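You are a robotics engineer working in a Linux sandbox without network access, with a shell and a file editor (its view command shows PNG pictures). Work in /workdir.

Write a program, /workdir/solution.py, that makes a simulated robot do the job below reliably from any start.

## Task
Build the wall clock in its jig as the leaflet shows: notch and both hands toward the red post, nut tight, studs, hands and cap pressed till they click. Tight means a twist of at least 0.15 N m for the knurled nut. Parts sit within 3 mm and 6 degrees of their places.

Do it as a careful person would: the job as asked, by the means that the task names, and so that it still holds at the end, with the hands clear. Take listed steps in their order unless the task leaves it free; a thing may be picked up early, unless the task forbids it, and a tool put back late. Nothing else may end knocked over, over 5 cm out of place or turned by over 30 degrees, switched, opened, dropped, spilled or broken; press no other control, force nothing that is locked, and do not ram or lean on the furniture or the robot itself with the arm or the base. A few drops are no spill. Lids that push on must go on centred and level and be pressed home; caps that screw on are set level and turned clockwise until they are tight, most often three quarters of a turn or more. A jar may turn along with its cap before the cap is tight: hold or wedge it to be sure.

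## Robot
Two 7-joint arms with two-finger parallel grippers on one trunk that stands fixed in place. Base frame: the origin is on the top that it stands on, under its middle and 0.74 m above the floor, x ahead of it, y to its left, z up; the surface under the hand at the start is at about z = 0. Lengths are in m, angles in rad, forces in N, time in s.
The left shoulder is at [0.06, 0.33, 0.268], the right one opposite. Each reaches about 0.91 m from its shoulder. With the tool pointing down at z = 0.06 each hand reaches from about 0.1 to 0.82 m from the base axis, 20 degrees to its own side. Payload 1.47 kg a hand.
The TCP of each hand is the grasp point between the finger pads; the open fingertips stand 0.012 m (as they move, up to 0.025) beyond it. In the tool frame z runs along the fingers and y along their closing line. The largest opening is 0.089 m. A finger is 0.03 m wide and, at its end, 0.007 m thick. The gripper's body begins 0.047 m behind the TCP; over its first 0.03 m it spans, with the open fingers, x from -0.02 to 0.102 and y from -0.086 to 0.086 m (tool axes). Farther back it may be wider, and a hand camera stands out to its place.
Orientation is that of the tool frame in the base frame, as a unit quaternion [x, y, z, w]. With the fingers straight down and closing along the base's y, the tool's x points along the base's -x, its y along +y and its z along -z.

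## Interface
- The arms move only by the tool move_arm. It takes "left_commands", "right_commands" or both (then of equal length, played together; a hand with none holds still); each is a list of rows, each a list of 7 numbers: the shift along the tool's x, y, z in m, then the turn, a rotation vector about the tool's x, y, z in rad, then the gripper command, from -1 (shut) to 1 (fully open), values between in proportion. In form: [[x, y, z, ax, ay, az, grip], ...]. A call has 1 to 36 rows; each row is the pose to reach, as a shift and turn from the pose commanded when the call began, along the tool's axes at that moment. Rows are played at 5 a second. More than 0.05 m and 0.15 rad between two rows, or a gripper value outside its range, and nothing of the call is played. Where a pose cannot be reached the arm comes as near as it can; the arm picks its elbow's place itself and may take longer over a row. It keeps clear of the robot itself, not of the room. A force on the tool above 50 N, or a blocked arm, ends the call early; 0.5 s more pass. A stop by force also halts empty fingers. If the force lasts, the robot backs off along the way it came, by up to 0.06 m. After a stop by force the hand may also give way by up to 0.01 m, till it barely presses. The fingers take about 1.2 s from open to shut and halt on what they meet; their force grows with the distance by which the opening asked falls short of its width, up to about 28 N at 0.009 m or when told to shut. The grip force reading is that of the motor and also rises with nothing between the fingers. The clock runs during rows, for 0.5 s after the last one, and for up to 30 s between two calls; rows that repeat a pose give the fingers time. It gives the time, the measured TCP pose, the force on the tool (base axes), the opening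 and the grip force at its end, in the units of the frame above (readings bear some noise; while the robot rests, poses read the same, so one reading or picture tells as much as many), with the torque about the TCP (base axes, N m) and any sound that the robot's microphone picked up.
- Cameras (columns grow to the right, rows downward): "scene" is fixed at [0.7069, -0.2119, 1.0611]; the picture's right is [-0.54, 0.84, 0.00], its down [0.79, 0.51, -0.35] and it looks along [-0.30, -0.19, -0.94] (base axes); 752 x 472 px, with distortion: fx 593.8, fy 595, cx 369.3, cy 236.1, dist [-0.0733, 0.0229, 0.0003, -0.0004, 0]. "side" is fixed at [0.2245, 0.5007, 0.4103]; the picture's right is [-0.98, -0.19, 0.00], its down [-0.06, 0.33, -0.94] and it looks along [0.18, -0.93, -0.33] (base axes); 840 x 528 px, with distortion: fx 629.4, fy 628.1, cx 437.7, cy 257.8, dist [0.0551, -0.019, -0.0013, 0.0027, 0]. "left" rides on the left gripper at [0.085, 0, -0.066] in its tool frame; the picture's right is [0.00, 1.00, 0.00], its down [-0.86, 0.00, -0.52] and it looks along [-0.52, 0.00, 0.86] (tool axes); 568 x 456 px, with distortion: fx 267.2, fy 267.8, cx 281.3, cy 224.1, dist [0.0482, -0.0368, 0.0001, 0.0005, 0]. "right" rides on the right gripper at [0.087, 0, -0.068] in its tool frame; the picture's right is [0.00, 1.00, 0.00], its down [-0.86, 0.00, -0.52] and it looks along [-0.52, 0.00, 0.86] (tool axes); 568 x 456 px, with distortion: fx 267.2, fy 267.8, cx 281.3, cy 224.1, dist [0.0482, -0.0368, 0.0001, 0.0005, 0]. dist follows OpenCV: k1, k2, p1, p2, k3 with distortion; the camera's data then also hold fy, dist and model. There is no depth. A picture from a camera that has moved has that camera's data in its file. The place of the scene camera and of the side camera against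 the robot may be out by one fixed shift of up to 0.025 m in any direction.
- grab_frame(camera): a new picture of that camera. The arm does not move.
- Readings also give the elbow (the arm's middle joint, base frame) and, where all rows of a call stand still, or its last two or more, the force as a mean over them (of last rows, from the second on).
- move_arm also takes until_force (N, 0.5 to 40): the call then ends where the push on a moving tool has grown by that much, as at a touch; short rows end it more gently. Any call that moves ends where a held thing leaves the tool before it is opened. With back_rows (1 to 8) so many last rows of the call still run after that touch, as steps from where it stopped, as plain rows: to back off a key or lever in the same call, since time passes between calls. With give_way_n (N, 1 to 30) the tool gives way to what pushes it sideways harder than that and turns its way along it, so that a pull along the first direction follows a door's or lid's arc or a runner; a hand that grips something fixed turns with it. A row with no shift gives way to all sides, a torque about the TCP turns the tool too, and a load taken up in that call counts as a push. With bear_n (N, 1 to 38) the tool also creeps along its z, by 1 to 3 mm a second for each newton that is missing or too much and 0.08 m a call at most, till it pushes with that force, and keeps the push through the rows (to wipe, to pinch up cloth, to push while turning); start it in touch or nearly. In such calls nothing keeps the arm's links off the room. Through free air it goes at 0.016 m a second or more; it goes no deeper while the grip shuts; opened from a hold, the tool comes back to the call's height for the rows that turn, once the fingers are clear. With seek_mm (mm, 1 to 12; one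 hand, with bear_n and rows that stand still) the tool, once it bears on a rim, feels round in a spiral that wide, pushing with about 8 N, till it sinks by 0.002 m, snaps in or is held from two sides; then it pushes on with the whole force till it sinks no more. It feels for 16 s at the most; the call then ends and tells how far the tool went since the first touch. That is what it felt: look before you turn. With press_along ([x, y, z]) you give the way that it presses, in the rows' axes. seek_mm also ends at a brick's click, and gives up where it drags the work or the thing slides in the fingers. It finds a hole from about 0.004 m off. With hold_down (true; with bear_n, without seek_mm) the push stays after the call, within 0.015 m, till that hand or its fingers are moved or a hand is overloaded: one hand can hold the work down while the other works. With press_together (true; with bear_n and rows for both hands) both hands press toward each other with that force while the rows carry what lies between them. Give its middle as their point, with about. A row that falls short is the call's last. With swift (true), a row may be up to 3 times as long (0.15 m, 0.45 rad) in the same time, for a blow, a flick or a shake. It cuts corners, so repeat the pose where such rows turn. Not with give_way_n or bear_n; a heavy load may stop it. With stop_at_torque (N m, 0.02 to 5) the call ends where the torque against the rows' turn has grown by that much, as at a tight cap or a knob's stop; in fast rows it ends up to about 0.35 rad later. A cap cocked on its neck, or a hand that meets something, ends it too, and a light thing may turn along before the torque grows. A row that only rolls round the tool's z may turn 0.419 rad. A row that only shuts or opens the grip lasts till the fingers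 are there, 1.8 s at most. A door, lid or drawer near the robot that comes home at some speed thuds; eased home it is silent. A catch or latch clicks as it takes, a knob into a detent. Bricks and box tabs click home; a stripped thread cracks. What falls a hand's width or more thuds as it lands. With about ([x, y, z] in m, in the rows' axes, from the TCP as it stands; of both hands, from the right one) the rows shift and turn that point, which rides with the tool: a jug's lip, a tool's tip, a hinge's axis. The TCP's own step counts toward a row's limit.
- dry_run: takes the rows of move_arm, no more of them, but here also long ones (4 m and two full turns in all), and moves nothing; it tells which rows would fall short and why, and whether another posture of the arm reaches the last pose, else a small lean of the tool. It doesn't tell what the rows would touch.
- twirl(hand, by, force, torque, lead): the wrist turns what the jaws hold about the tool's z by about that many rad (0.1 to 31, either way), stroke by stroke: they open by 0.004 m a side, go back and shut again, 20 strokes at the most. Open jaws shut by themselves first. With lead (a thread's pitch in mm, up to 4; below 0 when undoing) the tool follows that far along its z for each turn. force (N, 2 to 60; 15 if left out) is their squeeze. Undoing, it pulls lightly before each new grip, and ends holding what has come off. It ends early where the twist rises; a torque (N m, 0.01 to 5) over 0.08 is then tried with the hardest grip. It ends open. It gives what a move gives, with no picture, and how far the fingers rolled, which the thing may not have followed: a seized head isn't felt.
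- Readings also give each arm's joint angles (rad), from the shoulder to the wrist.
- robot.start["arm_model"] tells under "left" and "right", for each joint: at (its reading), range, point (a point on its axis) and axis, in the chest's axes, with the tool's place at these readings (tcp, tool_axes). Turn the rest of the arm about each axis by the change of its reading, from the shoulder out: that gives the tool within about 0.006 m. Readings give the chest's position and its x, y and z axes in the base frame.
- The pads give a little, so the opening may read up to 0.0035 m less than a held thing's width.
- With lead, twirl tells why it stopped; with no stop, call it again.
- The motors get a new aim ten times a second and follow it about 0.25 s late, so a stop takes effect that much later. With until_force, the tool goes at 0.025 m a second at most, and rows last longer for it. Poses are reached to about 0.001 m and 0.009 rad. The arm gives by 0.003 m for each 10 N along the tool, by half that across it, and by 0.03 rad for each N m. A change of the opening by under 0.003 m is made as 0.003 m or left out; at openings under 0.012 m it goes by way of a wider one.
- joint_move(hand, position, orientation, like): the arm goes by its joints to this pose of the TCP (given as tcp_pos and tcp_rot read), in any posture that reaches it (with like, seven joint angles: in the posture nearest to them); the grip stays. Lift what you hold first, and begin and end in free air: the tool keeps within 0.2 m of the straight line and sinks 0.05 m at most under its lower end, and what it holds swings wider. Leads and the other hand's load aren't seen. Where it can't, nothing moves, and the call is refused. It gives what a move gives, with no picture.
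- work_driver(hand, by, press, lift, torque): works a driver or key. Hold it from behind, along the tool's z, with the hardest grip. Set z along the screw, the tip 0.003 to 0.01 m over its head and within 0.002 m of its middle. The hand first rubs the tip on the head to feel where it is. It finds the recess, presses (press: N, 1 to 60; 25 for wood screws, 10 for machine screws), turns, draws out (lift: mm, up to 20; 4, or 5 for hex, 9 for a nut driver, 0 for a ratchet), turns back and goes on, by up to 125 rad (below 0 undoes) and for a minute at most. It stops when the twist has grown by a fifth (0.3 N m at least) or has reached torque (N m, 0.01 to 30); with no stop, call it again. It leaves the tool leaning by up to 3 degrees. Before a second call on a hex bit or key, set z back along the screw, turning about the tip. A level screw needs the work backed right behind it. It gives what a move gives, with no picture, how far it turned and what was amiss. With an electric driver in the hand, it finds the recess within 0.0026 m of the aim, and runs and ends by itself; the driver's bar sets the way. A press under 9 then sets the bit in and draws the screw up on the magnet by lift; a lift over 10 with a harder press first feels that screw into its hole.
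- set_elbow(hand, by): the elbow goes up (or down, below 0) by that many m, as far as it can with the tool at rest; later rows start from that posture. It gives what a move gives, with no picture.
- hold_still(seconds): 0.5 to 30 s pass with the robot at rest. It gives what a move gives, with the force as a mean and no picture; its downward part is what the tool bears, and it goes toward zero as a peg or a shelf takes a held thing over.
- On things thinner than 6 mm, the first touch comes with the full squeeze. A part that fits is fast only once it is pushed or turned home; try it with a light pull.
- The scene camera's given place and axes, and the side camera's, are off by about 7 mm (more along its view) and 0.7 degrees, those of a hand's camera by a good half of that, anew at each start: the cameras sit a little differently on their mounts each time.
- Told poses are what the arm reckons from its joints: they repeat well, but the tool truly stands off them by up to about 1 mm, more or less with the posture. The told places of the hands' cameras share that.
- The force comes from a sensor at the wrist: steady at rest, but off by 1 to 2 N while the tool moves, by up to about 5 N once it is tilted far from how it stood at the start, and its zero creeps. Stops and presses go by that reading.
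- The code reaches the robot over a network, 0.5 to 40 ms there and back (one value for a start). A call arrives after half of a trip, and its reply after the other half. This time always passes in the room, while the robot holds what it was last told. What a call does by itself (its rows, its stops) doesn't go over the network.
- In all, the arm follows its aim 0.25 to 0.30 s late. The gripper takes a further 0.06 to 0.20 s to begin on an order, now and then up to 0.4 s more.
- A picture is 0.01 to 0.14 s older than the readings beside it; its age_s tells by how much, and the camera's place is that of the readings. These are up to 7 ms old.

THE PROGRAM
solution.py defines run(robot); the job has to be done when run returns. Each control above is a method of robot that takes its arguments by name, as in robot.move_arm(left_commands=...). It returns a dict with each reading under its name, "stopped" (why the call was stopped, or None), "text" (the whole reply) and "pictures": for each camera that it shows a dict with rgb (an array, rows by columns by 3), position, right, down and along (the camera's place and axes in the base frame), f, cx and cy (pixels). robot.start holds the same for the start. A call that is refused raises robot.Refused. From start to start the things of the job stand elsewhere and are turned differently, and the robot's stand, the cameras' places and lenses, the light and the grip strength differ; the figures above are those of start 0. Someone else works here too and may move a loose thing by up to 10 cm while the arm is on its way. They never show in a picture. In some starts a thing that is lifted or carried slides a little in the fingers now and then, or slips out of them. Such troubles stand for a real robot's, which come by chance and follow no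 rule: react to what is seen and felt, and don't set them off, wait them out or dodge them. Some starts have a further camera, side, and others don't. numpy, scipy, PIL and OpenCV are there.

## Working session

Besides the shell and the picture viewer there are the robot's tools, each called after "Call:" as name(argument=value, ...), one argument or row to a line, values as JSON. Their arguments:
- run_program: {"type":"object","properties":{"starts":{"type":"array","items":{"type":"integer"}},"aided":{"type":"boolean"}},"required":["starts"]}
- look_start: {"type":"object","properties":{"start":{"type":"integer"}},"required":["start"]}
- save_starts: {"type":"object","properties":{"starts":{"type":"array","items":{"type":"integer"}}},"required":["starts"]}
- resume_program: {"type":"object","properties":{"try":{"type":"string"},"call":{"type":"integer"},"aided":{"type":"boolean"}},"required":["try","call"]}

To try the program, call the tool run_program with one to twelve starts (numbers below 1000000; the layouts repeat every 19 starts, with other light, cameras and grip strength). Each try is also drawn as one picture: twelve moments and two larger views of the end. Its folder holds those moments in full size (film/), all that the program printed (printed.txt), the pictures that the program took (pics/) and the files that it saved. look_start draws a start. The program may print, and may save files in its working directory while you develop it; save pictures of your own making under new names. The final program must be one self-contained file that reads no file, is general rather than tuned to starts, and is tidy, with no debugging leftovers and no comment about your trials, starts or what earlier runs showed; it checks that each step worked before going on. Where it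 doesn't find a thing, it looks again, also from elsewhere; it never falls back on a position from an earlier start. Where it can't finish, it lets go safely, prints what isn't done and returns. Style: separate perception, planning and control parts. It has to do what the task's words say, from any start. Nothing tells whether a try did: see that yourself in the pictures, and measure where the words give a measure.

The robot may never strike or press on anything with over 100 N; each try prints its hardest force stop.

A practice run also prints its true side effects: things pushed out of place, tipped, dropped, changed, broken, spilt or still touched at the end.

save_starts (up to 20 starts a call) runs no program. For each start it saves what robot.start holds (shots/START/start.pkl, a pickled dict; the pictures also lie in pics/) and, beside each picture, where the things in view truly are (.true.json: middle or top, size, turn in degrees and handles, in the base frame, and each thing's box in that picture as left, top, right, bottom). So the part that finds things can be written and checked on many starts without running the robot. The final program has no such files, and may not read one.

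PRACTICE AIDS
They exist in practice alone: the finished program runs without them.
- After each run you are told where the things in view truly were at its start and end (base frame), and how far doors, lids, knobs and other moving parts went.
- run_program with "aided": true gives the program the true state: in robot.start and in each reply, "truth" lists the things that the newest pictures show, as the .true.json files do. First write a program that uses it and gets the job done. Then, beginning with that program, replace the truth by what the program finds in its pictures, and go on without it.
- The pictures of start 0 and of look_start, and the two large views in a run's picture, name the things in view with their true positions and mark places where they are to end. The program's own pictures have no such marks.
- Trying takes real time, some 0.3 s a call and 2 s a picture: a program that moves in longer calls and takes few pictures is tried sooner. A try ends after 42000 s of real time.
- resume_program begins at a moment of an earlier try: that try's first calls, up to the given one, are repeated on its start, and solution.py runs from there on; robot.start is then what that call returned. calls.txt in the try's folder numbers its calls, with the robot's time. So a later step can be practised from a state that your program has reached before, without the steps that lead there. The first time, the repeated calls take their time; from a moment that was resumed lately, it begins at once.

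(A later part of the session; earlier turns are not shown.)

View /workdir/view/a.png

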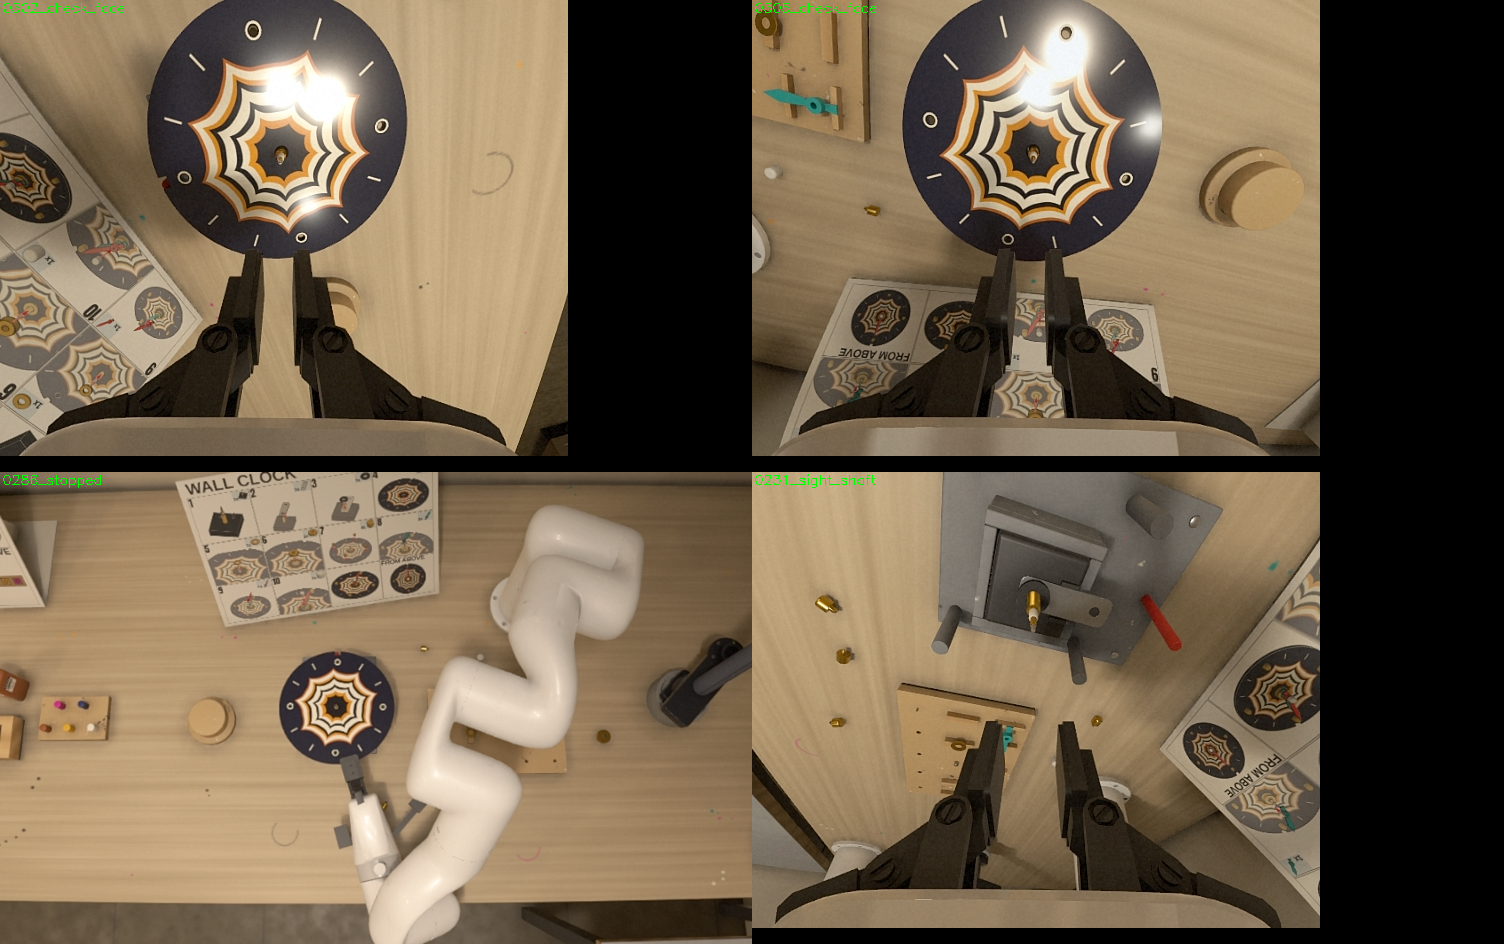

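```bash
cd /workdir && sed -n 258,297p src/34_grasps.py; grep -n "def face_seat" -B1 -A8 src/32_bench.py; grep -n "def seat_face" -A8 src/32_bench.py; for r in runs/055* runs/056* runs/059* runs/065*; do echo -n "$(basename $r | cut -c10-): "; grep "insert clock face" $r/log.txt | sed 's/.*offset//; s/True//; s/stop//; s/  */ /g' | awk '{n++; l=$0; s=s" "int($(NF - ($NF=="False")))} END {printf "%s | %s", s, l}'; grep "\] dial" $r/log.txt | head -1 | sed 's/.*dial/ dial/; s/\([0-9]\.[0-9][0-9]\)[0-9]*/\1/g; s/  */ /g'; echo; done | grep -v '^$' | cut -c1-200
```

```text
class HoleSearch:
    """Works out how a held part is off from the places and heights at which it was stopped on its way down.

    Each barrier is given by the height of its top, its x in the part's frame and the play that the part has on it.
    A part that rests on a barrier may seem to be lower than that by `give`."""

    def __init__(self, barriers, spreads, give=0.0025):
        self.barriers, self.give = sorted(barriers, reverse=True), give
        random = np.random.default_rng(0)
        self.errors = random.normal(size=(4000, 3)) * spreads * random.choice([1, 2, 4], (4000, 1))
        self.weights = np.exp(-0.3 * np.linalg.norm(self.errors / np.maximum(spreads, 1e-9), axis=1))

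    def is_through(self, height):
        return height < self.barriers[-1][0] - self.give

    def explains(self, height):
        return any(abs(top - height) < 0.0018 for top, _, _ in self.barriers)

    def chances(self, offsets):
        """For each barrier, error and offset (x, y, yaw), the chance of passing."""
        x, y, yaw = np.moveaxis(self.errors + np.asarray(offsets)[..., None, :], -1, 0)
        return np.array([0.5 + 0.47 * np.tanh((play + 0.0002 - np.hypot(x, y + arm * yaw)) / 0.0003) for _, arm, play in self.barriers])

    def stopped(self, offset, height):
        """Takes a stop into account and tells the offset to try next."""
        index = int(np.argmin([abs(top - height) for top, _, _ in self.barriers]))
        chances = self.chances(offset)
        self.weights = self.weights * chances[:index].prod(0) * (1 - chances[index])
        self.weights /= self.weights.sum()
        trials = -self.errors[np.random.default_rng(0).choice(len(self.errors), 150, p=self.weights)]
        return trials[np.argmax(self.chances(trials).prod(0) @ self.weights)]


def shaft_barriers(hole, seat):
    """The steps of the shaft that a part with this hole has to pass."""
    return [(top, 0.0, max(hole - radius, 0.0003)) for radius, top in SHAFT_STEPS if top > seat + 0.002]


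46-    @property
47:    def face_seat(self):
48-        """The pose of the face's underside with its hole on the shaft and its notch round the red post.
49-
50-        The shaft gives a little and the post does not, so the face keeps toward the side where the notch has room."""
51-        middle = (self.shaft[:3, 3] + place(self.jig, -0.001 * X)) / 2
52-        toward = place(self.jig, (*RED_POST, 0)) - middle
53-        return flat_pose(*middle[:2], np.arctan2(toward[1], toward[0]), FACE.seat)
54-
55-    def seat_face(self):
55:    def seat_face(self):
56-        """Enters the face as lying in the jig."""
57-        self.face, self.reserved, self.dial = None, [], shifted(self.face_seat, FACE_THICKNESS * Z)
58-
59-    def place_board(self, board):
60-        """Enters the parts board; if it has been entered before, what lies on it has moved along."""
61-        if self.board is None:
62-            self.waiting = {part: board @ flat_pose(*part.slot, RIDGE_TOP) for part in BOARD_PARTS}
63-        else:
211:  65 |  [ 0.03 -0.19] 0.11 65.69  dial [-0.75 -0.18 72.15] [-0.14 0.01 -0.20] 0.90
212:  65 |  [-0.01 -0.16] -0.03 65.73  dial [ 0.32 0.23 72.29] [-0.17 0.01 -0.09] 0.85
214:  66 |  [ 0.02 -0.01] 0.01 66.29  dial [-0.02 1. 72.34] [ 0.10 0.06 -0.20] 0.93
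215:  67 |  [0.19 0.1 ] -0.26 67.44  dial [ 0.4 0.75 72.38] [-0.06 -0.08 -0.39] 0.84
216:  66 |  [-0.11 0.07] -0.02 66.06  dial [-0.32 0.37 71.92] [-0.02 -0.09 0.08] 0.93
217:  66 |  [0.07 0.19] 0.18 66.41  dial [ 0.36 0.64 72.16] [-0.07 0.07 -0.22] 0.94
218:  65 |  [ 0.2 -0.1] -0.01 65.83  dial [-0.3 0.42 72.09] [-0.14 0.05 -0.32] 0.90
220:  65 |  [0.39 0.01] -0.14 65.62  dial [ 0.5 -0.26 72.4 ] [ 0.03 -0.07 -0.33] 0.89
222:  66 |  [-0.08 0.02] -0.13 66.01  dial [ 0.76 -0.36 72.07] [0.02 0.03 0.29] 0.93
224:  65 |  [-0.11 0.04] 0.07 65.67  dial [-0.17 1.09 72.22] [-0.26 0.18 -0.37] 0.90
225:  66 |  [-0.01 0.03] -0.17 66.44  dial [ 0.79 0.09 72.14] [ 0.06 0.13 -0.21] 0.94
226:  65 |  [0.02 0.12] 0.04 65.76  dial [-0.37 0.51 72.05] [0.02 0.18 0.17] 0.90
228:  81 65 |  [-0.25 -0.29] -0.6 65.84  dial [ 0.96 0.72 72.35] [-0.23 0.08 -0.84] 0.89
229:  65 |  [0.21 0.14] 0.03 65.65  dial [ 0.46 1.19 72.25] [-0.16 0.10 -0.55] 0.89
230:  65 |  [0.41 0.18] 0.23 65.42  dial [-1.13 -0.53 72.41] [-0.06 -0.15 0.04] 0.91
232:  66 |  [ 0.04 -0.02] -0.2 66.4  dial [-0.06 0.08 72.36] [-0.00 0.01 -0.06] 0.93
235:  85 85 86 85 84 66 |  [0.26 0.71] -0.01 66.44  dial [ 0.47 -0.26 72.51] [0.14 0.07 0.09] 0.85
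238:  65 |  [ 0.15 -0.15] -0.04 65.78  dial [-0.02 0.31 72.31] [ 0.09 -0.02 -0.34 ] 0.92
240:  65 |  [0.28 0.07] 0.11 65.86  dial [-1.1 0.01 72.54] [ 0.01 0.03 -0.10 ] 0.87
241:  66 |  [ 0.2 -0.11] -0.12 66.13  dial [ 0.45 -0.47 72.42] [-0.01 -0.18 -0.14] 0.91
242:  85 85 81 68 |  [-0.77 0.7 ] 0.58 68.94  dial [ 0.07 -1.11 72.34] [-0.12 -0.06 0.98] 0.85
243:  65 |  [-0.05 0.23] -0.06 65.99  dial [ 0.18 0.9 72.15] [-0.11 0.12 -0.23] 0.91
245:  66 |  [-0.24 -0.23] -0.03 66.01  dial [ 0.34 0.38 72.22] [ 0.01 0.12 -0.47] 0.93
246:  67 |  [0.13 0.34] -0.11 67.65  dial [ 1.04 1.07 72.64] [ 0.01 0.06 -0.58] 0.87
247:  66 |  [0. 0.25] 0.13 66.2  dial [-0.1 1.02 72.39] [-0.06 0.17 -0.16] 0.92
248:  | 
249:  65 |  [-0.36 -0.11] 0.04 65.65  dial [-0.17 -0.59 72.47] [ 0.08 -0.04 0.14] 0.96
250:  65 |  [0.16 0.17] 0.14 65.69  dial [-0.02 0.99 72.16] [-0.02 -0.03 0.06 ] 0.91
251:  65 |  [0.04 0.16] 0.0 65.94  dial [ 0.62 0.33 72.16] [-0.13 0.04 -0.22] 0.92
252:  65 |  [-0.12 0.28] 0.31 65.86  dial [ 0.56 0.09 72.2 ] [-0.07 0.06 0.11 ] 0.91
253:  66 |  [-0.08 0.13] -0.0 66.39  dial [ 0.71 0.95 72.47] [-0.16 0.14 -0.20] 0.89
254:  76 76 80 75 79 75 76 75 77 86 77 82 75 76 77 81 66 |  [0.3 0.25] 0.16 66.96  dial [ 0.57 0.13 71.97] [-0.04 -0.18 -0.07] 0.94
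255:  85 66 |  [0.89 0.15] 0.02 66.39  dial [ 0.71 1.14 72.53] [ 0.00 0.04 -0.47] 0.89
256:  66 |  [-0.03 0.37] 0.21 66.24  dial [-1.41 0.01 72.13] [-0.02 -0.13 -0.20] 0.90
257:  80 66 |  [ 0.28 -0.07] -0.39 66.05  dial [-0.38 0.81 72.1 ] [ 0.10 -0.11 -0.05] 0.93
258:  65 |  [0.06 0.14] 0.0 65.68  dial [ 0.26 1.15 72.4 ] [-0.09 -0.02 -0.15 ] 0.85
259:  66 |  [ 0.26 -0.11] -0.05 66.03  dial [-0.39 1.2 72.58] [-0.11 0.24 -0.28] 0.90
260:  65 |  [-0.03 0.21] 0.0 65.7  dial [ 0.56 0.38 72.28] [-0.03 0.08 -0.13] 0.90
261:  86 86 86 66 |  [ 0.49 -0.92] 0.11 66.35  dial [-0.8 0.37 72.3 ] [-0.07 -0.08 0.17] 0.92
262:  66 |  [0.13 0.15] 0.07 66.51  dial [-0.98 0.63 72.33] [-0.06 0.12 -0.25] 0.87
263:  66 |  [ 0.11 -0.1 ] -0.15 66.82  dial [ 0.13 -0.18 72.33] [ 0.05 0.00 -0.00] 0.92
264:  65 |  [-0.21 -0.45] 0.06 65.83  dial [-0.12 -0.02 71.92] [-0.12 0.07 -0.21] 0.92
265:  93 93 105 86 85 93 81 82 79 84 85 85 85 78 79 80 67 |  [0.38 0.09] 0.13 67.55  dial [-1.37 0.1 72.13] [-0.00 -0.09 -0.18] 0.93
266:  84 84 92 86 85 80 65 |  [-1.71 0.23] -0.79 65.33 False dial [ 0.02 -0.71 77.88] [-0.42 -2.64 -0.77] 0.69
267:  80 66 |  [0.23 0.51] 0.54 66.71  dial [-0.56 0.16 72.54] [ 0.06 0.08 -0.10] 0.87
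268:  65 |  [0.05 0.22] 0.22 65.39  dial [ 0.2 0.29 72.4 ] [-0.10 -0.02 0.29] 0.93
269:  67 |  [-0.03 0.14] 0.12 67.01  dial [ 0.15 0.82 72.23] [-0.08 -0.09 0.02] 0.94
270:  | 
```

```bash
cd /workdir && cat src/47_scout.py
```

```text
class Scout:
    """Takes the hand camera where it is needed to find and measure things, and enters them on the bench's map."""

    def __init__(self, rig):
        self.rig, self.bench = rig, rig.bench
        self.missing = [STUD_BODY] * 4 + [NUT_BODY, CAP_BODY]  # loose parts that have yet to be found
        self.scene_mount, self.scene_quality = None, 0.45

    def calibrate(self):
        """Measures the jig and, with it, how the hand camera sits on its mount. Gives the views that it took."""
        rig, bench, views = self.rig, self.bench, []
        overview = rig.look_at(place(bench.jig, (0.02, 0, 0.11)), 0.24, elevations=(1.4, 1.2))
        if overview is not None:
            turns = np.radians(np.arange(-15, 16, 1.5))
            bench.jig = search([overview], JIG_MARKS, (-0.07, -0.07), (0.07, 0.07), turns, bench.jig, 0.003)[0][1]
        first = yaw_of(rig.arm.pose)
        for quarter in range(4):
            azimuths = first + quarter * np.pi / 2 + np.array([0.0, -0.3, 0.3])
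            aside = (0.045 - 0.03 * quarter) * heading(azimuths[0] + np.pi / 2)
            target = place(bench.jig, (0.012, 0.012, 0.068)) + aside
            views.append(rig.look_at(target, 0.19, azimuths, (1.3, 1.05) if quarter % 2 else (0.95, 1.2)))
        views = [view for view in views if view is not None]
        if len(views) >= 3:
            guess = best_turn(views, jig_outline(), bench.jig, np.radians(np.arange(-21, 22, 3)), 27, jig_solids)
            if self.adopt_calibration(*calibrate(views, guess)):
                return views
        raise Trouble("the jig could not be measured")

    def adopt_calibration(self, mount, jig, support):
        log('calib', mm(mount[:3, 3]), np.degrees(turn_of(mount)), mm(jig[:3, 3]), np.degrees(yaw_of(jig)), support)  #DBG
        if support > 0.7:
            self.rig.mount, self.bench.jig, self.bench.shaft = mount, jig, jig
        return support > 0.7

    def survey(self, views=(), low=Bench.AREA_LOW, high=Bench.AREA_HIGH, sweep=0):
        """Adds views from above until the open spots of a part of the work area have been seen twice.

        Each later sweep looks from other sides and from lower down."""
        bench, rig, views = self.bench, self.rig, list(views)
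        solids = rig.screens() + ([leaflet_solid(bench.jig @ flat_pose(0.25, 0))] if bench.leaflet is None else [])
        spots = bench.surface(0.025, low, high, sweep == 2).reshape(-1, 3) + 0.012 * Z
        spots = spots[distance_to(solids, spots) > 0.005]
        targets = [np.linspace(start + 0.13, end - 0.13, int((end - start) / 0.18) + 1) for start, end in zip(low, high)]
        poses = [viewpoint(place(bench.jig, target), 0.3 - 0.04 * min(sweep, 1), azimuth + 0.4 * sweep, (1.4, 1.05, 0.8)[sweep % 3])
                 for azimuth in np.arange(6) * np.pi / 3 for target in lattice(*targets, 0.0)]
        poses = [pose for pose, cost in zip(poses, rig.rate([[pose] for pose in poses], 0.015)[0]) if cost < 1.8]

        def covered(view):
            return view.sees(spots, solids, 0.004) & (np.linalg.norm(spots - view.eye, axis=1) < 0.42)

        example = views[0] if views else rig.view()
        covers = [covered(example.moved_to(pose)) for pose in poses]
        seen = sum(covered(view) * 1 for view in views) + np.zeros(len(spots))
        for _ in range(10):
            gains = np.array([np.mean(cover * np.select([seen == 0, seen == 1], [1.0, 0.4])) for cover in covers])
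            if gains.max(initial=0) < 0.02:
                break
            picks = np.argsort(-gains)[:8]
            index = rig.go([[poses[pick]] for pick in picks], 0.015, -4 * gains[picks] / gains.max(), roam=len(views) < 2)
            if index is not None:
                views.append(rig.view())
                seen += covers[picks[index]]
                log('survey', gains[picks[index]], np.mean(seen == 0), np.mean(seen == 1))  #DBG
            for pick in sorted(picks if index is None else picks[[index]], reverse=True):
                del poses[pick], covers[pick]
        return views

    def take_stock(self, views):
        """Finds the leaflet, the parts board, the face and the loose parts."""
        bench = self.bench
        for sweep in range(3):
            views = self.survey(views if sweep == 0 else (), sweep=sweep)
            if sweep == 0 and not self.adopt_calibration(*calibrate(views, bench.jig, (4, 0))):
                views = [view.remounted(self.rig.mount) for view in views]
            if bench.leaflet is None:
                leaflet, support = find_leaflet(views, bench.jig, jig_solids(bench.jig))
                log('leaflet', mm(place(inverse(bench.jig), leaflet[:3, 3])), support)  #DBG
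                bench.leaflet = leaflet if support > 0.3 else None
            if bench.board is None:
                self.enter_board(views)
            if bench.face is None:
                self.enter_face(views)
            if bench.board is not None and bench.face is not None:
                self.enter_items(views, bench.surface(0.002))
                if not self.missing or sweep > 0:
                    return
        raise Trouble("the parts board or the clock face was not found")

    def enter_board(self, views, low=Bench.AREA_LOW, high=Bench.AREA_HIGH):
        bench = self.bench
        board, support = find_board(views, bench.jig, low, high, jig_solids(bench.jig), bench.waiting or BOARD_PARTS, bench.board)
        log('board', mm(place(inverse(bench.jig), board[:3, 3])), np.degrees(yaw_of(inverse(bench.jig) @ board)), support)  #DBG
        if support > 0.45:
            bench.place_board(board)

    def enter_face(self, views):
        bench = self.bench
        face, support = find_face(views, bench.jig, Bench.AREA_LOW, Bench.AREA_HIGH, jig_solids(bench.jig))
        log('face', mm(place(inverse(bench.jig), face[:3, 3])), np.degrees(yaw_of(inverse(bench.jig) @ face)), support)  #DBG
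        if support > 0.55:
            bench.face = face
            bench.stand = face[:2, 3] if bench.stand is None else bench.stand

    def enter_items(self, views, grid):
        items = find_items(views, grid, self.rig.screens(), self.missing, self.bench.loose)
        for item in items:
            self.bench.loose.append(item)
            self.missing.remove(item.body)
        log('missing', [body.name for body in self.missing])  #DBG
        return items

    def enter_part(self, views, grid, part):
        """Looks closely where the views may show a flat part; if it stands on its rim, it is tipped over."""
        bench = self.bench
        solids = self.rig.screens(bench.board) + [item.ball for item in bench.loose]
        for guess in match_part(views, grid, solids, part)[:3]:
            middle = place(guess, part.middle)
            views = self.rig.look_twice(middle, 0.17, (1.25, 1.05))
            corner = place(inverse(bench.jig), middle)[:2] - 0.06
            closer = match_part(views, bench.surface(0.001, corner, corner + 0.12, middle[2] < POST_TOP), solids, part)
            if len(views) < 2 or not closer:
                continue
            pose, support = locate_part(views, closer[0], self.rig.screens(), part)
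            in_sight = np.mean([view.sees(place(pose, part.corners), self.rig.screens()) for view in views])
            log('stray', part.name, mm(place(inverse(bench.jig), pose[:3, 3])), pose[:3, 2], support, in_sight, mm(bench.gap_under(part, pose)))  #DBG
            _tell(self.rig, part, pose)  #DBG
            if support > 0.6 and in_sight > 0.5 and abs(bench.gap_under(part, pose)) < 0.004:
                bench.waiting[part] = bench.resting(part, pose)
                return
            if part in (RUBBER, HOUR, MINUTE):
                pose, overlap = locate_standing(views, closer[0], part)
                if overlap > 0.78:
                    self.rig.topple(part, pose)
                    return

    def look_for(self, thing, near=None):
        """Searches for a loose or a flat part, first round the point where it was last seen and then everywhere."""
        areas = [(Bench.AREA_LOW, Bench.AREA_HIGH, sweep) for sweep in range(3)] + [(*strip, 0) for strip in Bench.OUTSKIRTS]
        if near is not None:
            middle = place(inverse(self.bench.jig), near)[:2]
            areas = [(middle - 0.135, middle + 0.135, sweep) for sweep in range(3)] + areas
        count = self.missing.count(thing)
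        for low, high, sweep in areas:
            views, grid = self.survey((), low, high, sweep), self.bench.surface(0.002, low, high, sweep == 2)
            if isinstance(thing, Body):
                for item in self.enter_items(views, grid):
                    self.confirm(item)
            else:
                self.enter_part(views, grid, thing)
            if self.missing.count(thing) < count or thing in self.bench.waiting:
                return
        raise Trouble(f"a {thing.name} was not found")

    def track(self, part):
        """Finds a flat part that is not where it was: the whole board may have been moved, or the part alone."""
        bench = self.bench
        last, middle = bench.waiting[part][:3, 3], place(inverse(bench.jig), bench.board[:3, 3])[:2]
        self.enter_board(self.survey((), middle - 0.19, middle + 0.19), middle - 0.12, middle + 0.12)
        if np.linalg.norm(bench.waiting[part][:3, 3] - last) < 0.003:
            del bench.waiting[part]
            self.look_for(part, last)

    def confirm(self, item):
        """Measures a loose part from close by and tells whether it is there; if not, it counts as missing."""
        views = self.rig.look_twice(item.centre, 0.15, (1.1, 1.35, 0.8))
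        if not views:
            return True
        level, solids = self.bench.level_under(item), self.rig.screens() + self.bench.neighbours(item)
        pose, mismatch = locate_body(views, item.body, item.centre, level, solids, item.pose)
        if item.body is CAP_BODY and abs(pose[2, 2]) < 0.7:  # its hole shows only from the end
            azimuths = np.arctan2(pose[1, 2], pose[0, 2]) + np.add.outer((0, np.pi), (0, -0.3, 0.3)).ravel()
            views += filter(None, [self.rig.look_at(item.centre, 0.15, azimuths, (0.8,))])
            pose, mismatch = locate_cap(views, item.centre, level, solids)
        log('inspect', item.body.name, len(views), mm(place(pose, item.body.middle) - item.centre), pose[:3, 2], mismatch)  #DBG
        _tell(self.rig, item.body, pose)  #DBG
        if mismatch < MISMATCH_LIMIT:
            item.pose = pose
        else:
            self.bench.loose.remove(item)
            self.missing.append(item.body)
        return mismatch < MISMATCH_LIMIT

    def measure_face(self):
        """Measures the face on its stand from close by; if it is not where it was, searches for it."""
        bench = self.bench
        for sweep in range(3):
            views = self.rig.look_twice(bench.face[:3, 3] + 0.006 * Z, 0.21, (1.3, 1.1))
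            solids = self.rig.screens(bench.face)
            disc, _ = best_fit(views, disc_outline(), [bench.face], (0.01, 0.01, 0.001, 1e-6, 1e-6, 1e-6), solids)
            face, support = fit_face(views, turn_to_notch(views, disc, solids), solids)
            log('face', mm(place(inverse(bench.jig), face[:3, 3])), np.degrees(turn_of(inverse(bench.jig) @ face)), support)  #DBG
            _tell(self.rig, 'face', face)  #DBG
            if support > 0.6:
                bench.face = flat_pose(*face[:2, 3], yaw_of(face), face[2, 3])
                return
            self.enter_face(self.survey(sweep=sweep))
        raise Trouble("the clock face was not found on its stand")

    def measure_dial(self, views):
        """Measures the face in the jig and tells the share of its edges that was found."""
        bench = self.bench
        guess = shifted(bench.face_seat, FACE_THICKNESS * Z) if bench.dial is None else bench.dial
        load = [Ball(self.rig.load_pose[:3, 3], 0.013)] if self.rig.load else []
        solids = bench.fittings + jig_solids(bench.jig)[3:5] + load
        dial, support = fit_face(views, guess, solids, (0.002, 0.002, 0.002, 0.005, 0.005, 0.01), 4)
        log('dial', mm(place(inverse(bench.jig), dial[:3, 3])), np.degrees(turn_of(inverse(bench.jig) @ dial)), support)  #DBG
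        return dial, support

    def sight_shaft(self, stack):
        """Measures the shaft, on which the parts stand as high as `stack`, and gives the views that it took."""
        bench = self.bench
        views = self.rig.look_twice(bench.shaft[:3, 3] + (SHAFT_TIP + 0.003) * Z, 0.135, (1.0, 1.2, 0.85))
        if stack < SHAFT_TIP - 0.008:
            shaft, support = locate_shaft(views, bench.shaft, stack, [])
            log('shaft', mm(place(inverse(bench.jig), shaft[:3, 3])), support, len(views))  #DBG
            if support > 0.5 and len(views) == 2 and np.linalg.norm((shaft - bench.jig)[:2, 3]) < 0.003:
                bench.shaft = flat_pose(*shaft[:2, 3], yaw_of(bench.jig))
        return views

    def measure_seated(self, part):
        """How a part on the shaft lies relative to its seat, and the share of its edges that was found."""
        views, seat = self.sight_shaft(part.seat + part.height + 0.001), self.bench.seat(part)
        pose, support = locate_seated(views, seat, jig_solids(self.bench.shaft)[3:4], part)
        log('seated', part.name, mm(place(inverse(seat), pose[:3, 3])), np.degrees(turn_of(inverse(seat) @ pose)), support)  #DBG
        _tell(self.rig, part, seat)  #DBG
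        return inverse(seat) @ pose, support

    def align_scene_camera(self):
        """Corrects the fixed camera's place by the jig, if it now sees the jig better than before."""
        view, jig = View(self.rig.arm.picture("scene")), self.bench.jig
        _snap(self.rig, 'scene')  #DBG
        solids = jig_solids(jig) + self.rig.arm_solids()
        seen, support = fit_outline([view], jig_outline(), jig, solids, (0.02, 0.02, 0.015, 1e-6, 1e-6, 0.015), 24)
        quality = support * np.mean(view.sees(place(jig, ring(0.06, POST_TOP)), self.rig.arm_solids()))
        log('scene', mm((seen - jig)[:3, 3]), np.degrees(yaw_of(inverse(jig) @ seen)), support, quality)  #DBG
        if quality > self.scene_quality:
            self.scene_mount, self.scene_quality = inverse(view.told) @ jig @ inverse(seen) @ view.told, quality

    def sight_held_face(self):
        """Corrects the face's pose in the fingers if the fixed camera shows that it has slid."""
        rig = self.rig
        if self.scene_mount is None:
            return
        rig.arm.wait(0.5)
        view, expected = View(rig.arm.picture("scene"), self.scene_mount), rig.load_pose @ make_pose(FACE_THICKNESS * Z)
        _snap(self.rig, 'heldface')  #DBG
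        face, support = fit_face([view], expected, rig.arm_solids(), (0.005, 0.005, 1e-6, 1e-6, 1e-6, 0.05), 6)
        slide = inverse(expected) @ face
        log('held face', mm(slide[:3, 3]), np.degrees(yaw_of(slide)), support, 'at', mm(place(inverse(self.bench.jig), face[:3, 3])))  #DBG
        _tell(self.rig, 'face', expected)  #DBG
        if support > 0.6 and np.linalg.norm(slide[:2, 3]) + 0.1 * abs(yaw_of(slide)) > 0.002:
            rig.load.held = rig.load.held @ slide

    def sight_held_hand(self):
        """Corrects the turn of a clock hand in the fingers, if its blade shows clearly."""
        rig, view = self.rig, self.rig.view()
        turn, cover = locate_blade(view, rig.load_pose, rig.load.thing)
        log('in hand', rig.load.thing.name, [0, 0, float(np.degrees(turn))], cover)  #DBG
        _tell(rig, rig.load.thing, rig.load_pose)  #DBG
        if cover >= BLADE_COVER:
            rig.load.held = rig.load.held @ flat_pose(0, 0, turn)

    def sees_stud(self, index):
        """Whether a stud stands in this hole; where one view leaves doubt, it looks again from another side."""
        head, pose = Body("head", STUD_BODY.pieces[:1]), shifted(self.bench.hole(index), 0.001 * Z)
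        azimuths, seen = ALL_ROUND, False
        for _ in range(3):
            view = self.rig.look_at(place(pose, head.middle), 0.14, azimuths, (1.1, 1.3))
            if view is None:
                break
            patch = Patch(view, head, place(pose, head.middle), [])
            if patch.usable:
                fitted, mismatch = fit_body([patch], head, pose, (0.0003, 0.0003, 0.0005, 0.02, 0.02))
                log('stud', index, mm((fitted - pose)[:3, 3]), mismatch)  #DBG
                _tell(self.rig, STUD_BODY, pose)  #DBG
                if mismatch < 0.15 and patch.yellowness > 0.55 and np.linalg.norm((fitted - pose)[:3, 3]) < 0.0035:
                    return True
                seen = True
            azimuths = other_sides(view, pose[:3, 3])
        return not seen
```

```bash
cd /workdir && for r in runs/055* runs/056* runs/059* runs/065*; do echo -n "$(basename $r | cut -c10-): "; grep "held face" $r/log.txt | sed 's/.*held face//; s/\([0-9]\.[0-9][0-9]\)[0-9]*/\1/g; s/  */ /g; s/at .*//' | tr '\n' ';'; grep -c "insert clock face" $r/log.txt; done | paste - - | cut -c1-200; grep "insert clock face\|held face\|scene \|\] face \|pinch\|shaft" runs/065_start265/log.txt | sed 's/\([0-9]\.[0-9][0-9]\)[0-9]*/\1/g; s/  */ /g' | head -40;  grep "insert clock face\|held face\|scene \|\] face \|pinch\|shaft" runs/059_start254/log.txt | sed 's/\([0-9]\.[0-9][0-9]\)[0-9]*/\1/g; s/  */ /g' | head -36
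```

```text
211:  [ 0. -0.83 0. ] -0.33 0.82 ;1	212:  [0.37 0.34 0. ] -0.07 0.58 ;1
214:  [ 1.27 -0.13 -0. ] 0.01 0.76 ;1	215:  [-2.18 0.14 -0. ] -0.27 0.82 ;1
216:  [ 2.38 0.12 -0. ] 0.12 0.96 ;1	217:  [-0.25 -0.65 -0. ] -0.17 0.78 ;1
218:  [ 1.45 0.04 -0. ] -0.30 0.83 ;1	220:  [ 0.69 0.81 -0. ] 0.43 0.88 ;1
222:  [ 0.4 0.07 -0. ] 0.19 0.86 ;1	224:  [-0.43 0.6 -0. ] -0.14 0.90 ;1
225:  [ 0.63 -0.09 0. ] -0.25 0.82 ;1	226:  [ 0.02 -0.22 -0. ] 0.26 0.96 ;1
228:  [ 0.49 0.52 -0. ] -0.18 0.83 ;2	229:  [-0.4 4.57 0. ] -0.54 0.59 ;1
230:  [ 1.09 1.05 -0. ] 0.28 0.93 ;1	232:  [ 0.36 -0.49 -0. ] -0.21 0.91 ;1
235:  [-0.52 1.57 -0. ] 0.26 0.70 ;6	238:  [ 1.01 0.26 -0. ] -0.10 0.91 ;1
240:  [-0.08 1.4 0. ] -0.35 0.78 ;1	241:  [ 0.09 -1.12 -0. ] -0.33 0.93 ;1
242:  [-1.53 1.42 -0. ] -0.50 0.64 ;4	243:  [ 0.05 -0.81 -0. ] 0.05 0.94 ;1
245:  [ 0.7 1.25 -0. ] -0.29 0.89 ;1	246:  [-2.35 -0.57 -0. ] 0.28 0.76 ;1
247:  [ 0.51 1.57 -0. ] -0.04 0.84 ;1	248: 0
249:  [ 0.79 0.86 -0. ] 0.27 0.94 ;1	250:  [0.42 1.15 0. ] 0.32 0.58 ;1
251:  [ 0.57 -0.97 0. ] -0.09 0.87 ;1	252:  [ 0.57 0.01 -0. ] 0.12 0.91 ;1
253:  [-0.08 -0.41 -0. ] -0.30 0.90 ;1	254:  [ 0.88 -0.09 0. ] -0.03 0.87 ; [1.17 0.14 0. ] -0.25 0.89 ;17
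255:  [-0.54 -0.86 -0. ] -0.13 0.65 ;2	256:  [ 1.5 1.06 -0. ] -0.15 0.82 ;1
257:  [ 0.45 1.25 -0. ] 0.35 0.79 ;2	258:  [-0.08 0.96 0. ] 0.01 0.80 ;1
259:  [ 0.73 -0.37 -0. ] 0.04 0.74 ;1	260:  [ 0.53 1.39 -0. ] 0.11 0.95 ;1
261:  [ 1.47 -0.99 -0. ] -0.31 0.68 ;4	262:  [ 0.47 0.09 -0. ] -0.06 0.90 ;1
263:  [ 0.67 -1.41 -0. ] -0.14 0.83 ;1	264:  [ 1.16 -0.66 -0. ] -0.07 0.90 ;1
265:  [-2.54 -2.63 -0. ] -0.09 0.79 ; [-1.12 -0.9 -0. ] -0.18 0.86 ;17	266:  [ 1.95 -0.23 -0. ] -0.54 0.72 ;7
267:  [-0.2 1.62 -0. ] 0.24 0.93 ;2	268:  [ 1.57 -0.47 -0. ] -0.09 0.89 ;1
269:  [ 0.63 -0.52 0. ] -0.29 0.89 ;1	270: 0
[48 66 83] face [ 11.76 215.44 46.59] 4.99 0.83
[55 93 171] face [ 12.04 215.44 46.6 ] [-0.09 0.03 4.95] 0.97
[55 93 172] pinch 210.00 1 [0.13 0.16 inf inf]
[83 131 223] STEP 2 measuring the shaft
[89 136 229] shaft [0.18 0.11 0.11] 0.75 2
[98 145 239] scene [ 6.9 1.66 18.36] -0.27 0.93 0.93
[117 173 271] shaft [-0.46 0.47 -0. ] 0.64 2
[126 181 280] scene [ 6.68 2.83 18.86] -0.19 0.82 0.67
[148 210 319] shaft [ 0.49 0.31 -0.21] 0.70 2
[154 219 330] face [ 11.91 215.36 46.52] [0.05 0.01 4.98] 0.95
[154 219 330] pinch 210.00 1 [0.09 0.19 inf inf]
[155 219 331] scene [ 6.86 1.9 18.45] -0.25 0.93 0.93
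[167 237 348] held face [-2.54 -2.63 -0. ] -0.09 0.79 at [ -2.4 -2.44 122.12]
[170 243 355] insert clock face offset [ 0.27 -0.05] -0.04 stop 93.92 True
[174 249 363] insert clock face offset [-1.7 -0.61] -0.04 stop 93.42 True
[178 253 370] insert clock face offset [-1.14 1.79] -0.04 stop 105.54 True
[184 262 385] insert clock face offset [ 0.28 -2.37] -0.12 stop 86.31 True
[190 271 398] insert clock face offset [-0.33 -2.81] 0.45 stop 85.17 True
[195 279 408] insert clock face offset [ 0.73 -1.66] 0.37 stop 93.34 True
[205 293 426] insert clock face offset [-1.22 -2.1 ] -0.04 stop 81.98 True
[212 305 442] insert clock face offset [-1.12 -2.82] -1.11 stop 82.58 True
[216 313 453] insert clock face offset [-1.38 -2.16] 1.51 stop 79.86 True
[222 323 465] insert clock face offset [-1.44 -2.62] 0.29 stop 84.33 True
[226 331 474] insert clock face offset [-1.63 -2.3 ] -0.7 stop 85.33 True
[234 342 488] insert clock face offset [-1.1 -2.01] 0.45 stop 85.62 True
[242 354 502] insert clock face offset [-0.6 -2.79] 0.45 stop 85.82 True
[248 364 514] insert clock face offset [-1.18 -2.81] -0.62 stop 78.14 True
[253 374 530] insert clock face offset [-1.27 -2.95] -2.57 stop 79.64 True
[261 387 546] insert clock face offset [-0.83 -2.97] 0.69 stop 80.87 True
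[278 410 572] face [ 11.98 216.65 46.5 ] [0.04 0.01 6.28] 0.94
[278 410 573] pinch 210.00 1 [0.12 0.16 inf inf]
[279 410 573] scene [ 6.85 2.04 18.52] -0.26 0.94 0.94
[291 428 590] held face [-1.12 -0.9 -0. ] -0.18 0.86 at [ -1.17 -0. 121.26]
[297 441 604] insert clock face offset [0.38 0.09] 0.13 stop 67.55 True
[336 491 656] shaft [-0.23 0.38 2.38] 0.70 2
[418 763 1062] shaft [ 0.35 0.35 -0.04] 0.72 2
[795 1287 2019] shaft [0.25 0.42 1.88] 0.57 2
[58 83 90] face [-97.69 207.18 46.91] -31.06 0.94
[67 111 183] face [-97.33 207.13 46.81] [ -0.03 -0.01 -31.08] 0.92
[67 111 186] pinch 185.0 1 [0.20 0.29 inf inf inf]
[98 153 238] STEP 2 measuring the shaft
[104 158 243] shaft [-0.14 -0.01 1.79] 0.73 2
[113 166 252] scene [ 3.58 -8.81 7.56] -0.04 0.84 0.84
[133 195 283] shaft [ 0.05 0.27 -0.52] 0.72 2
[142 204 296] scene [ 3.48 -8.62 6.68] -0.03 0.82 0.82
[168 237 336] shaft [-0.12 -0.56 1.7 ] 0.69 2
[174 245 349] face [-97.72 207.16 46.75] [ 0.12 -0.08 -31.04] 0.96
[174 245 349] pinch 185.0 -1 [0.23 0.26 inf inf inf]
[175 245 350] scene [ 3.45 -8.93 6.96] 0.01 0.86 0.86
[187 265 376] held face [ 0.88 -0.09 0. ] -0.03 0.87 at [ 0.08 -0.75 122.42]
[198 282 405] insert clock face offset [-0.1 -0.51] -0.1 stop 76.78 True
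[209 299 433] insert clock face offset [0.29 0.3 ] 0.52 stop 76.15 True
[216 311 452] insert clock face offset [ 0.48 -0.14] -0.53 stop 80.96 True
[226 327 485] insert clock face offset [0.35 0.37] 0.26 stop 75.6 True
[231 337 501] insert clock face offset [ 0.49 -0.22] -1.62 stop 79.67 True
[238 349 524] insert clock face offset [0. 0.26] 1.24 stop 75.79 True
[248 365 549] insert clock face offset [ 0.37 -0.36] -0.39 stop 76.7 True
[254 377 571] insert clock face offset [-0.27 0.07] -3.65 stop 75.04 True
[264 393 599] insert clock face offset [ 0.49 -0.15] 0.88 stop 77.36 True
[275 408 624] insert clock face offset [1. 0.4] -1.77 stop 86.21 True
[286 424 652] insert clock face offset [ 0.57 -0.02] -1.77 stop 77.37 True
[290 432 668] insert clock face offset [-0.07 -0.4 ] 2.69 stop 82.11 True
[302 451 701] insert clock face offset [ 0.31 -0.23] -0.43 stop 75.5 True
[312 466 728] insert clock face offset [0.17 0.11] 1.17 stop 76.84 True
[321 481 753] insert clock face offset [-0.2 -0.2] -3.47 stop 77.17 True
[327 491 772] insert clock face offset [-0.09 -0.18] 0.26 stop 81.87 True
[344 515 810] face [-95.83 209.1 46.74] [ 0.01 0.01 -29.67] 0.97
[344 515 812] pinch 185.0 -1 [0.21 0.25 inf inf inf]
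[345 515 813] scene [ 3.48 -8.73 6.69] 0.02 0.89 0.89
[357 533 834] held face [1.17 0.14 0. ] -0.25 0.89 at [ 0.56 -0.29 121.87]
[363 546 852] insert clock face offset [0.3 0.25] 0.16 stop 66.96 True
[402 599 927] shaft [-0.51 -0.61 1.4 ] 0.72 2
[452 823 1284] shaft [ 0.32 0.43 -0.52] 0.74 2
```

```bash
cd /workdir && cat src/60_debug.py | cut -c1-260; sed -n 1,40p dev/t90.py; grep -n "def fit_face" -B22 -A14 src/2*.py | cut -d- -f3- | cut -c1-170
```

```text
def _caller():  #DBG
    return next(f.name for f in traceback.extract_stack()[::-1] if f.name not in ('_caller', 'view', 'look_at', 'look_twice'))  #DBG
def _snap(rig, name):  #DBG
    a = rig.arm; r = a.grabbed; cam = next(iter(r['pictures'])); _LOG['truth'] = r.get('truth')  #DBG
    ld = rig.load  #DBG
    pickle.dump({'pic': dict(r['pictures'][cam]), 'tool': a.pose if cam == a.side else None, 'tool_': a.pose, 'w': a.opening, 'truth': r.get('truth'), 'q': a.posture, 'mount': rig.mount if cam == a.side else np.eye(4), 'jig': rig.bench.jig, 'shaft': rig.bench.
_NAMES = {'hanger': ('steel hanger', (.021, 0, .001)), 'rubber washer': ('rubber washer', (0, 0, .0015)), 'brass washer': ('brass washer', (0, 0, .001)), 'nut': ('knurled nut', (0, 0, .0045)), 'hour hand': ('short hour hand', (.018, 0, .0035)), 'minute hand': 
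def _tell(rig, thing, pose):  #DBG
    name, off = _NAMES[getattr(thing, 'name', thing)]; c = place(pose, off)  #DBG
    ts = [t for t in _LOG.get('truth') or [] if t['name'] == name]  #DBG
    if not ts: return log('    TRUTH', name, 'not shown') if _LOG.get('truth') is not None else None  #DBG
    t = min(ts, key=lambda t: np.linalg.norm(t['centre'] - c)); d = np.array(t['centre']) - c  #DBG
    log('    TRUTH', name, 'minus expected: tool', mm(d @ rig.arm.pose[:3, :3]).round(1), 'jig', mm(d @ rig.bench.jig[:3, :3]).round(1), 'yaw', round(np.degrees(wrap(np.radians(t['yaw'] + 90) - yaw_of(pose)))), 'tilt', t['tilt'], round(np.degrees(np.arccos(np.
def _watch_over(job):  #DBG
    def hook(a):  #DBG
        if a is not job.arm: return  #DBG
        c, r = a.kinematics.balls(a.posture, np.zeros((0, 4))); b = job.bench; s = b.room() + b.things()  #DBG
        g = np.array([x.distance(c[0]) - r for x in s]); i, j = np.unravel_index(g.argmin(), g.shape)  #DBG
        if g.min() < 0.004: log('LINK CLOSE', mm(g.min()), 'solid', i, 'ball', j, a.posture)  #DBG
    def peek(name):  #DBG
        job.arm.picture('scene' if job.rig.load and job.rig.load.thing is FACE else None); _snap(job.rig, name)  #DBG
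        if job.rig.load: _tell(job.rig, job.rig.load.thing, job.rig.load_pose)  #DBG
    _LOG['hook'] = hook; _LOG['peek'] = peek  #DBG
def _save(job, number, name):  #DBG
    log('STEP', number, name)  #DBG
    names = {id(v): k for k, v in globals().items() if isinstance(v, (Part, Body)) or (isinstance(v, type) and v.__module__ == Job.__module__)}  #DBG
    names[id(job.robot)] = 'robot'  #DBG
    class P(pickle.Pickler):  #DBG
        def persistent_id(s, o): return names.get(id(o))  #DBG
    if job.arm is None: return  #DBG
    reply = job.arm.reply; job.arm.grabbed = None; job.arm.reply = {k: v for k, v in reply.items() if k != 'pictures'}  #DBG
    with open('state_%02d.pk' % number, 'wb') as f: P(f).dump((job, number, _LOG['calls']))  #DBG
def _restore(robot, path):  #DBG
    class U(pickle.Unpickler):  #DBG
        def persistent_load(s, k): return robot if k == 'robot' else globals()[k]  #DBG
    job, _LOG['from'], _LOG['calls'] = U(open(path, 'rb')).load(); _watch_over(job); job.arm.kinematics.__dict__.pop('link_balls', None); job.arm.planner = Planner(job.arm.kinematics); job.bench.__dict__.setdefault('surprises', [])  #DBG
    job.__dict__.setdefault('due', None); job.__dict__.setdefault('faults', []); job.rig.__dict__.setdefault('misses', []); job.rig.__dict__.setdefault('berth', .006)  #DBG
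    return job  #DBG
def run(robot):  #DBG
    _watch(6000)  #DBG
    try:  #DBG
        job = _restore(robot, RESUME) if 'RESUME' in globals() else Job(robot)  #DBG
        for shortfall in job.build(): print('Not done:', shortfall); log('NOT DONE', shortfall)  #DBG
        log('END'); job.arm.picture('scene'); _snap(job.rig, 'end')  #DBG
    except BaseException: log(traceback.format_exc()); print('EXC')  #DBG
import sys, glob, pickle, time, numpy as np
sys.path.insert(0,'dev')
import sol; from sol import *
sol.log=lambda *a:None
from multiprocessing import Pool
class R: pass
def can_drag(job,thing,pose,but=None):
    b=job.bench; rig=job.rig; S=b.obstacles(but)
    ways=drags(thing,pose,S+job.arm.planner.no_hand_zone)
    chains = [[shifted(tool, step) for step in (0.02 * Z, 0.002 * Z, shift + 0.002 * Z, shift + 0.02 * Z)] for _, tool, shift in ways]
    return np.isfinite(rig.rate(chains,0.0,0.0,S)[0]).any()
def reach(job,gr,S,m):
    for o in {g.width+g.gap for g in gr}:
        if np.isfinite(job.rig.rate([g.chain() for g in gr if g.width+g.gap==o],m,o,S)[0]).any(): return True
    return False
def work(n):
    job=sol._restore(R(),'runs/059_start%d/state_08.pk'%n); b=job.bench; b.waiting={}; b.loose=[]; rnd=np.random.default_rng(n); out=[]
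    for thing in (MINUTE,BRASS,NUT_BODY,STUD_BODY):
        k=0
        while k<7:
            r=rnd.uniform(.05,.125); a=rnd.uniform(-3.1,0); p=place(b.jig,r*heading(a)); lv=float(b.level(p[None],True)[0]); yaw=rnd.uniform(0,6.28)
            pose=axis_pose(thing,p+(lv+.006)*Z,heading(yaw)) if thing is STUD_BODY else flat_pose(*p[:2],yaw,lv)
            S=b.obstacles()
            if distance_to(S,place(pose,thing.corners)).min()<-.0005: continue
            k+=1
            if isinstance(thing,Body):
                it=Item(thing,pose); gr=[g for gap in (.008,.002) for g in shifting_grasps(it,lv,gap,S+job.arm.planner.no_hand_zone)]; ok=reach(job,gr,S,0)
            else:
                gr=part_grasps(thing,pose,S,True)+(blade_grasps(thing,pose,S) if thing.blade else []); ok=reach(job,gr,S,-.001)
            out.append((thing.name,round(r*1000),'grasp' if ok else 'DRAG' if can_drag(job,thing,pose) else 'none'))
    return out
with Pool(4) as P: res=sum(P.map(work,[247,249,250,251,252,253,254,255]),[])
for name in ('minute hand','brass washer','nut','stud'):
    for k in ('grasp','DRAG','none'): print(name,k,sorted(r for n,r,o in res if n==name and o==k))
    guesses = [shifted(pose, (STAND_TOP + FACE_THICKNESS) * Z) for _, pose in search(views, FACE_MARKS, low, high, [0.0], jig)]
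    disc, _ = best_fit(views, disc_outline(), guesses, (0.01, 0.01, 0.001, 1e-6, 1e-6, 1e-6), solids)
    return fit_face(views, turn_to_notch(views, disc, solids), solids)


def turn_to_notch(views, face, solids):
    """The pose of a face turned so that its x points to the notch."""
    turns = np.radians(np.arange(0, 360, 0.5))
    rim = np.stack([np.cos(turns), np.sin(turns), 0 * turns], 1)
    marks = np.zeros((2, len(turns)))
    for view in views:
        spots = [place(face, radius * rim) for radius in (0.0975, 0.08 - 0.0044, 0.08 + 0.0044, 0.08)]
        seen = np.all(view.sees(spots, solids), 0)
        edge, inner, outer, hole = np.log(sample(view.image, view.project(spots))[..., 0] + 20)
        notch = ndimage.uniform_filter1d(edge, 7, mode="wrap")
        notch -= np.maximum(np.roll(notch, 12), np.roll(notch, -12))
        ringed = ndimage.uniform_filter1d(np.minimum(inner, outer) - hole, 5, mode="wrap")
        marks += seen * np.roll(seen, 12) * np.roll(seen, -12) * np.maximum([notch, ringed], 0)
    score = marks[0] + sum(np.roll(marks[1], quarter * len(turns) // 4) for quarter in range(4))
    return face @ flat_pose(0, 0, turns[np.argmax(score)])


src/24_search.py:145:def fit_face(views, guess, solids, spreads=(0.003, 0.003, 0.001, 0.003, 0.003, 0.03), reach=0):
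    return fit_outline(views, face_outline(), guess, solids, spreads, reach)


def brass_cue(colours, seen, cell):
    """How much yellower a small spot is than its surroundings."""
    cue = cv2.GaussianBlur(yellowness(colours), (0, 0), 0.7)
    window = np.ones((round(0.034 / cell) | 1,) * 2, np.uint8)
    ground = cv2.dilate(np.where(seen, cv2.erode(np.where(seen, cue, 9), window), -9), window)
    return cv2.GaussianBlur(np.minimum(cue - np.maximum(ground, 0.3), 0.45) * seen, (0, 0), 0.003 / cell)


def cap_cue(colours, seen, cell):
    """How much whiter a disc of the cap's size is than anything round it."""
    cue = np.log(colours[..., 2] + 10)
```

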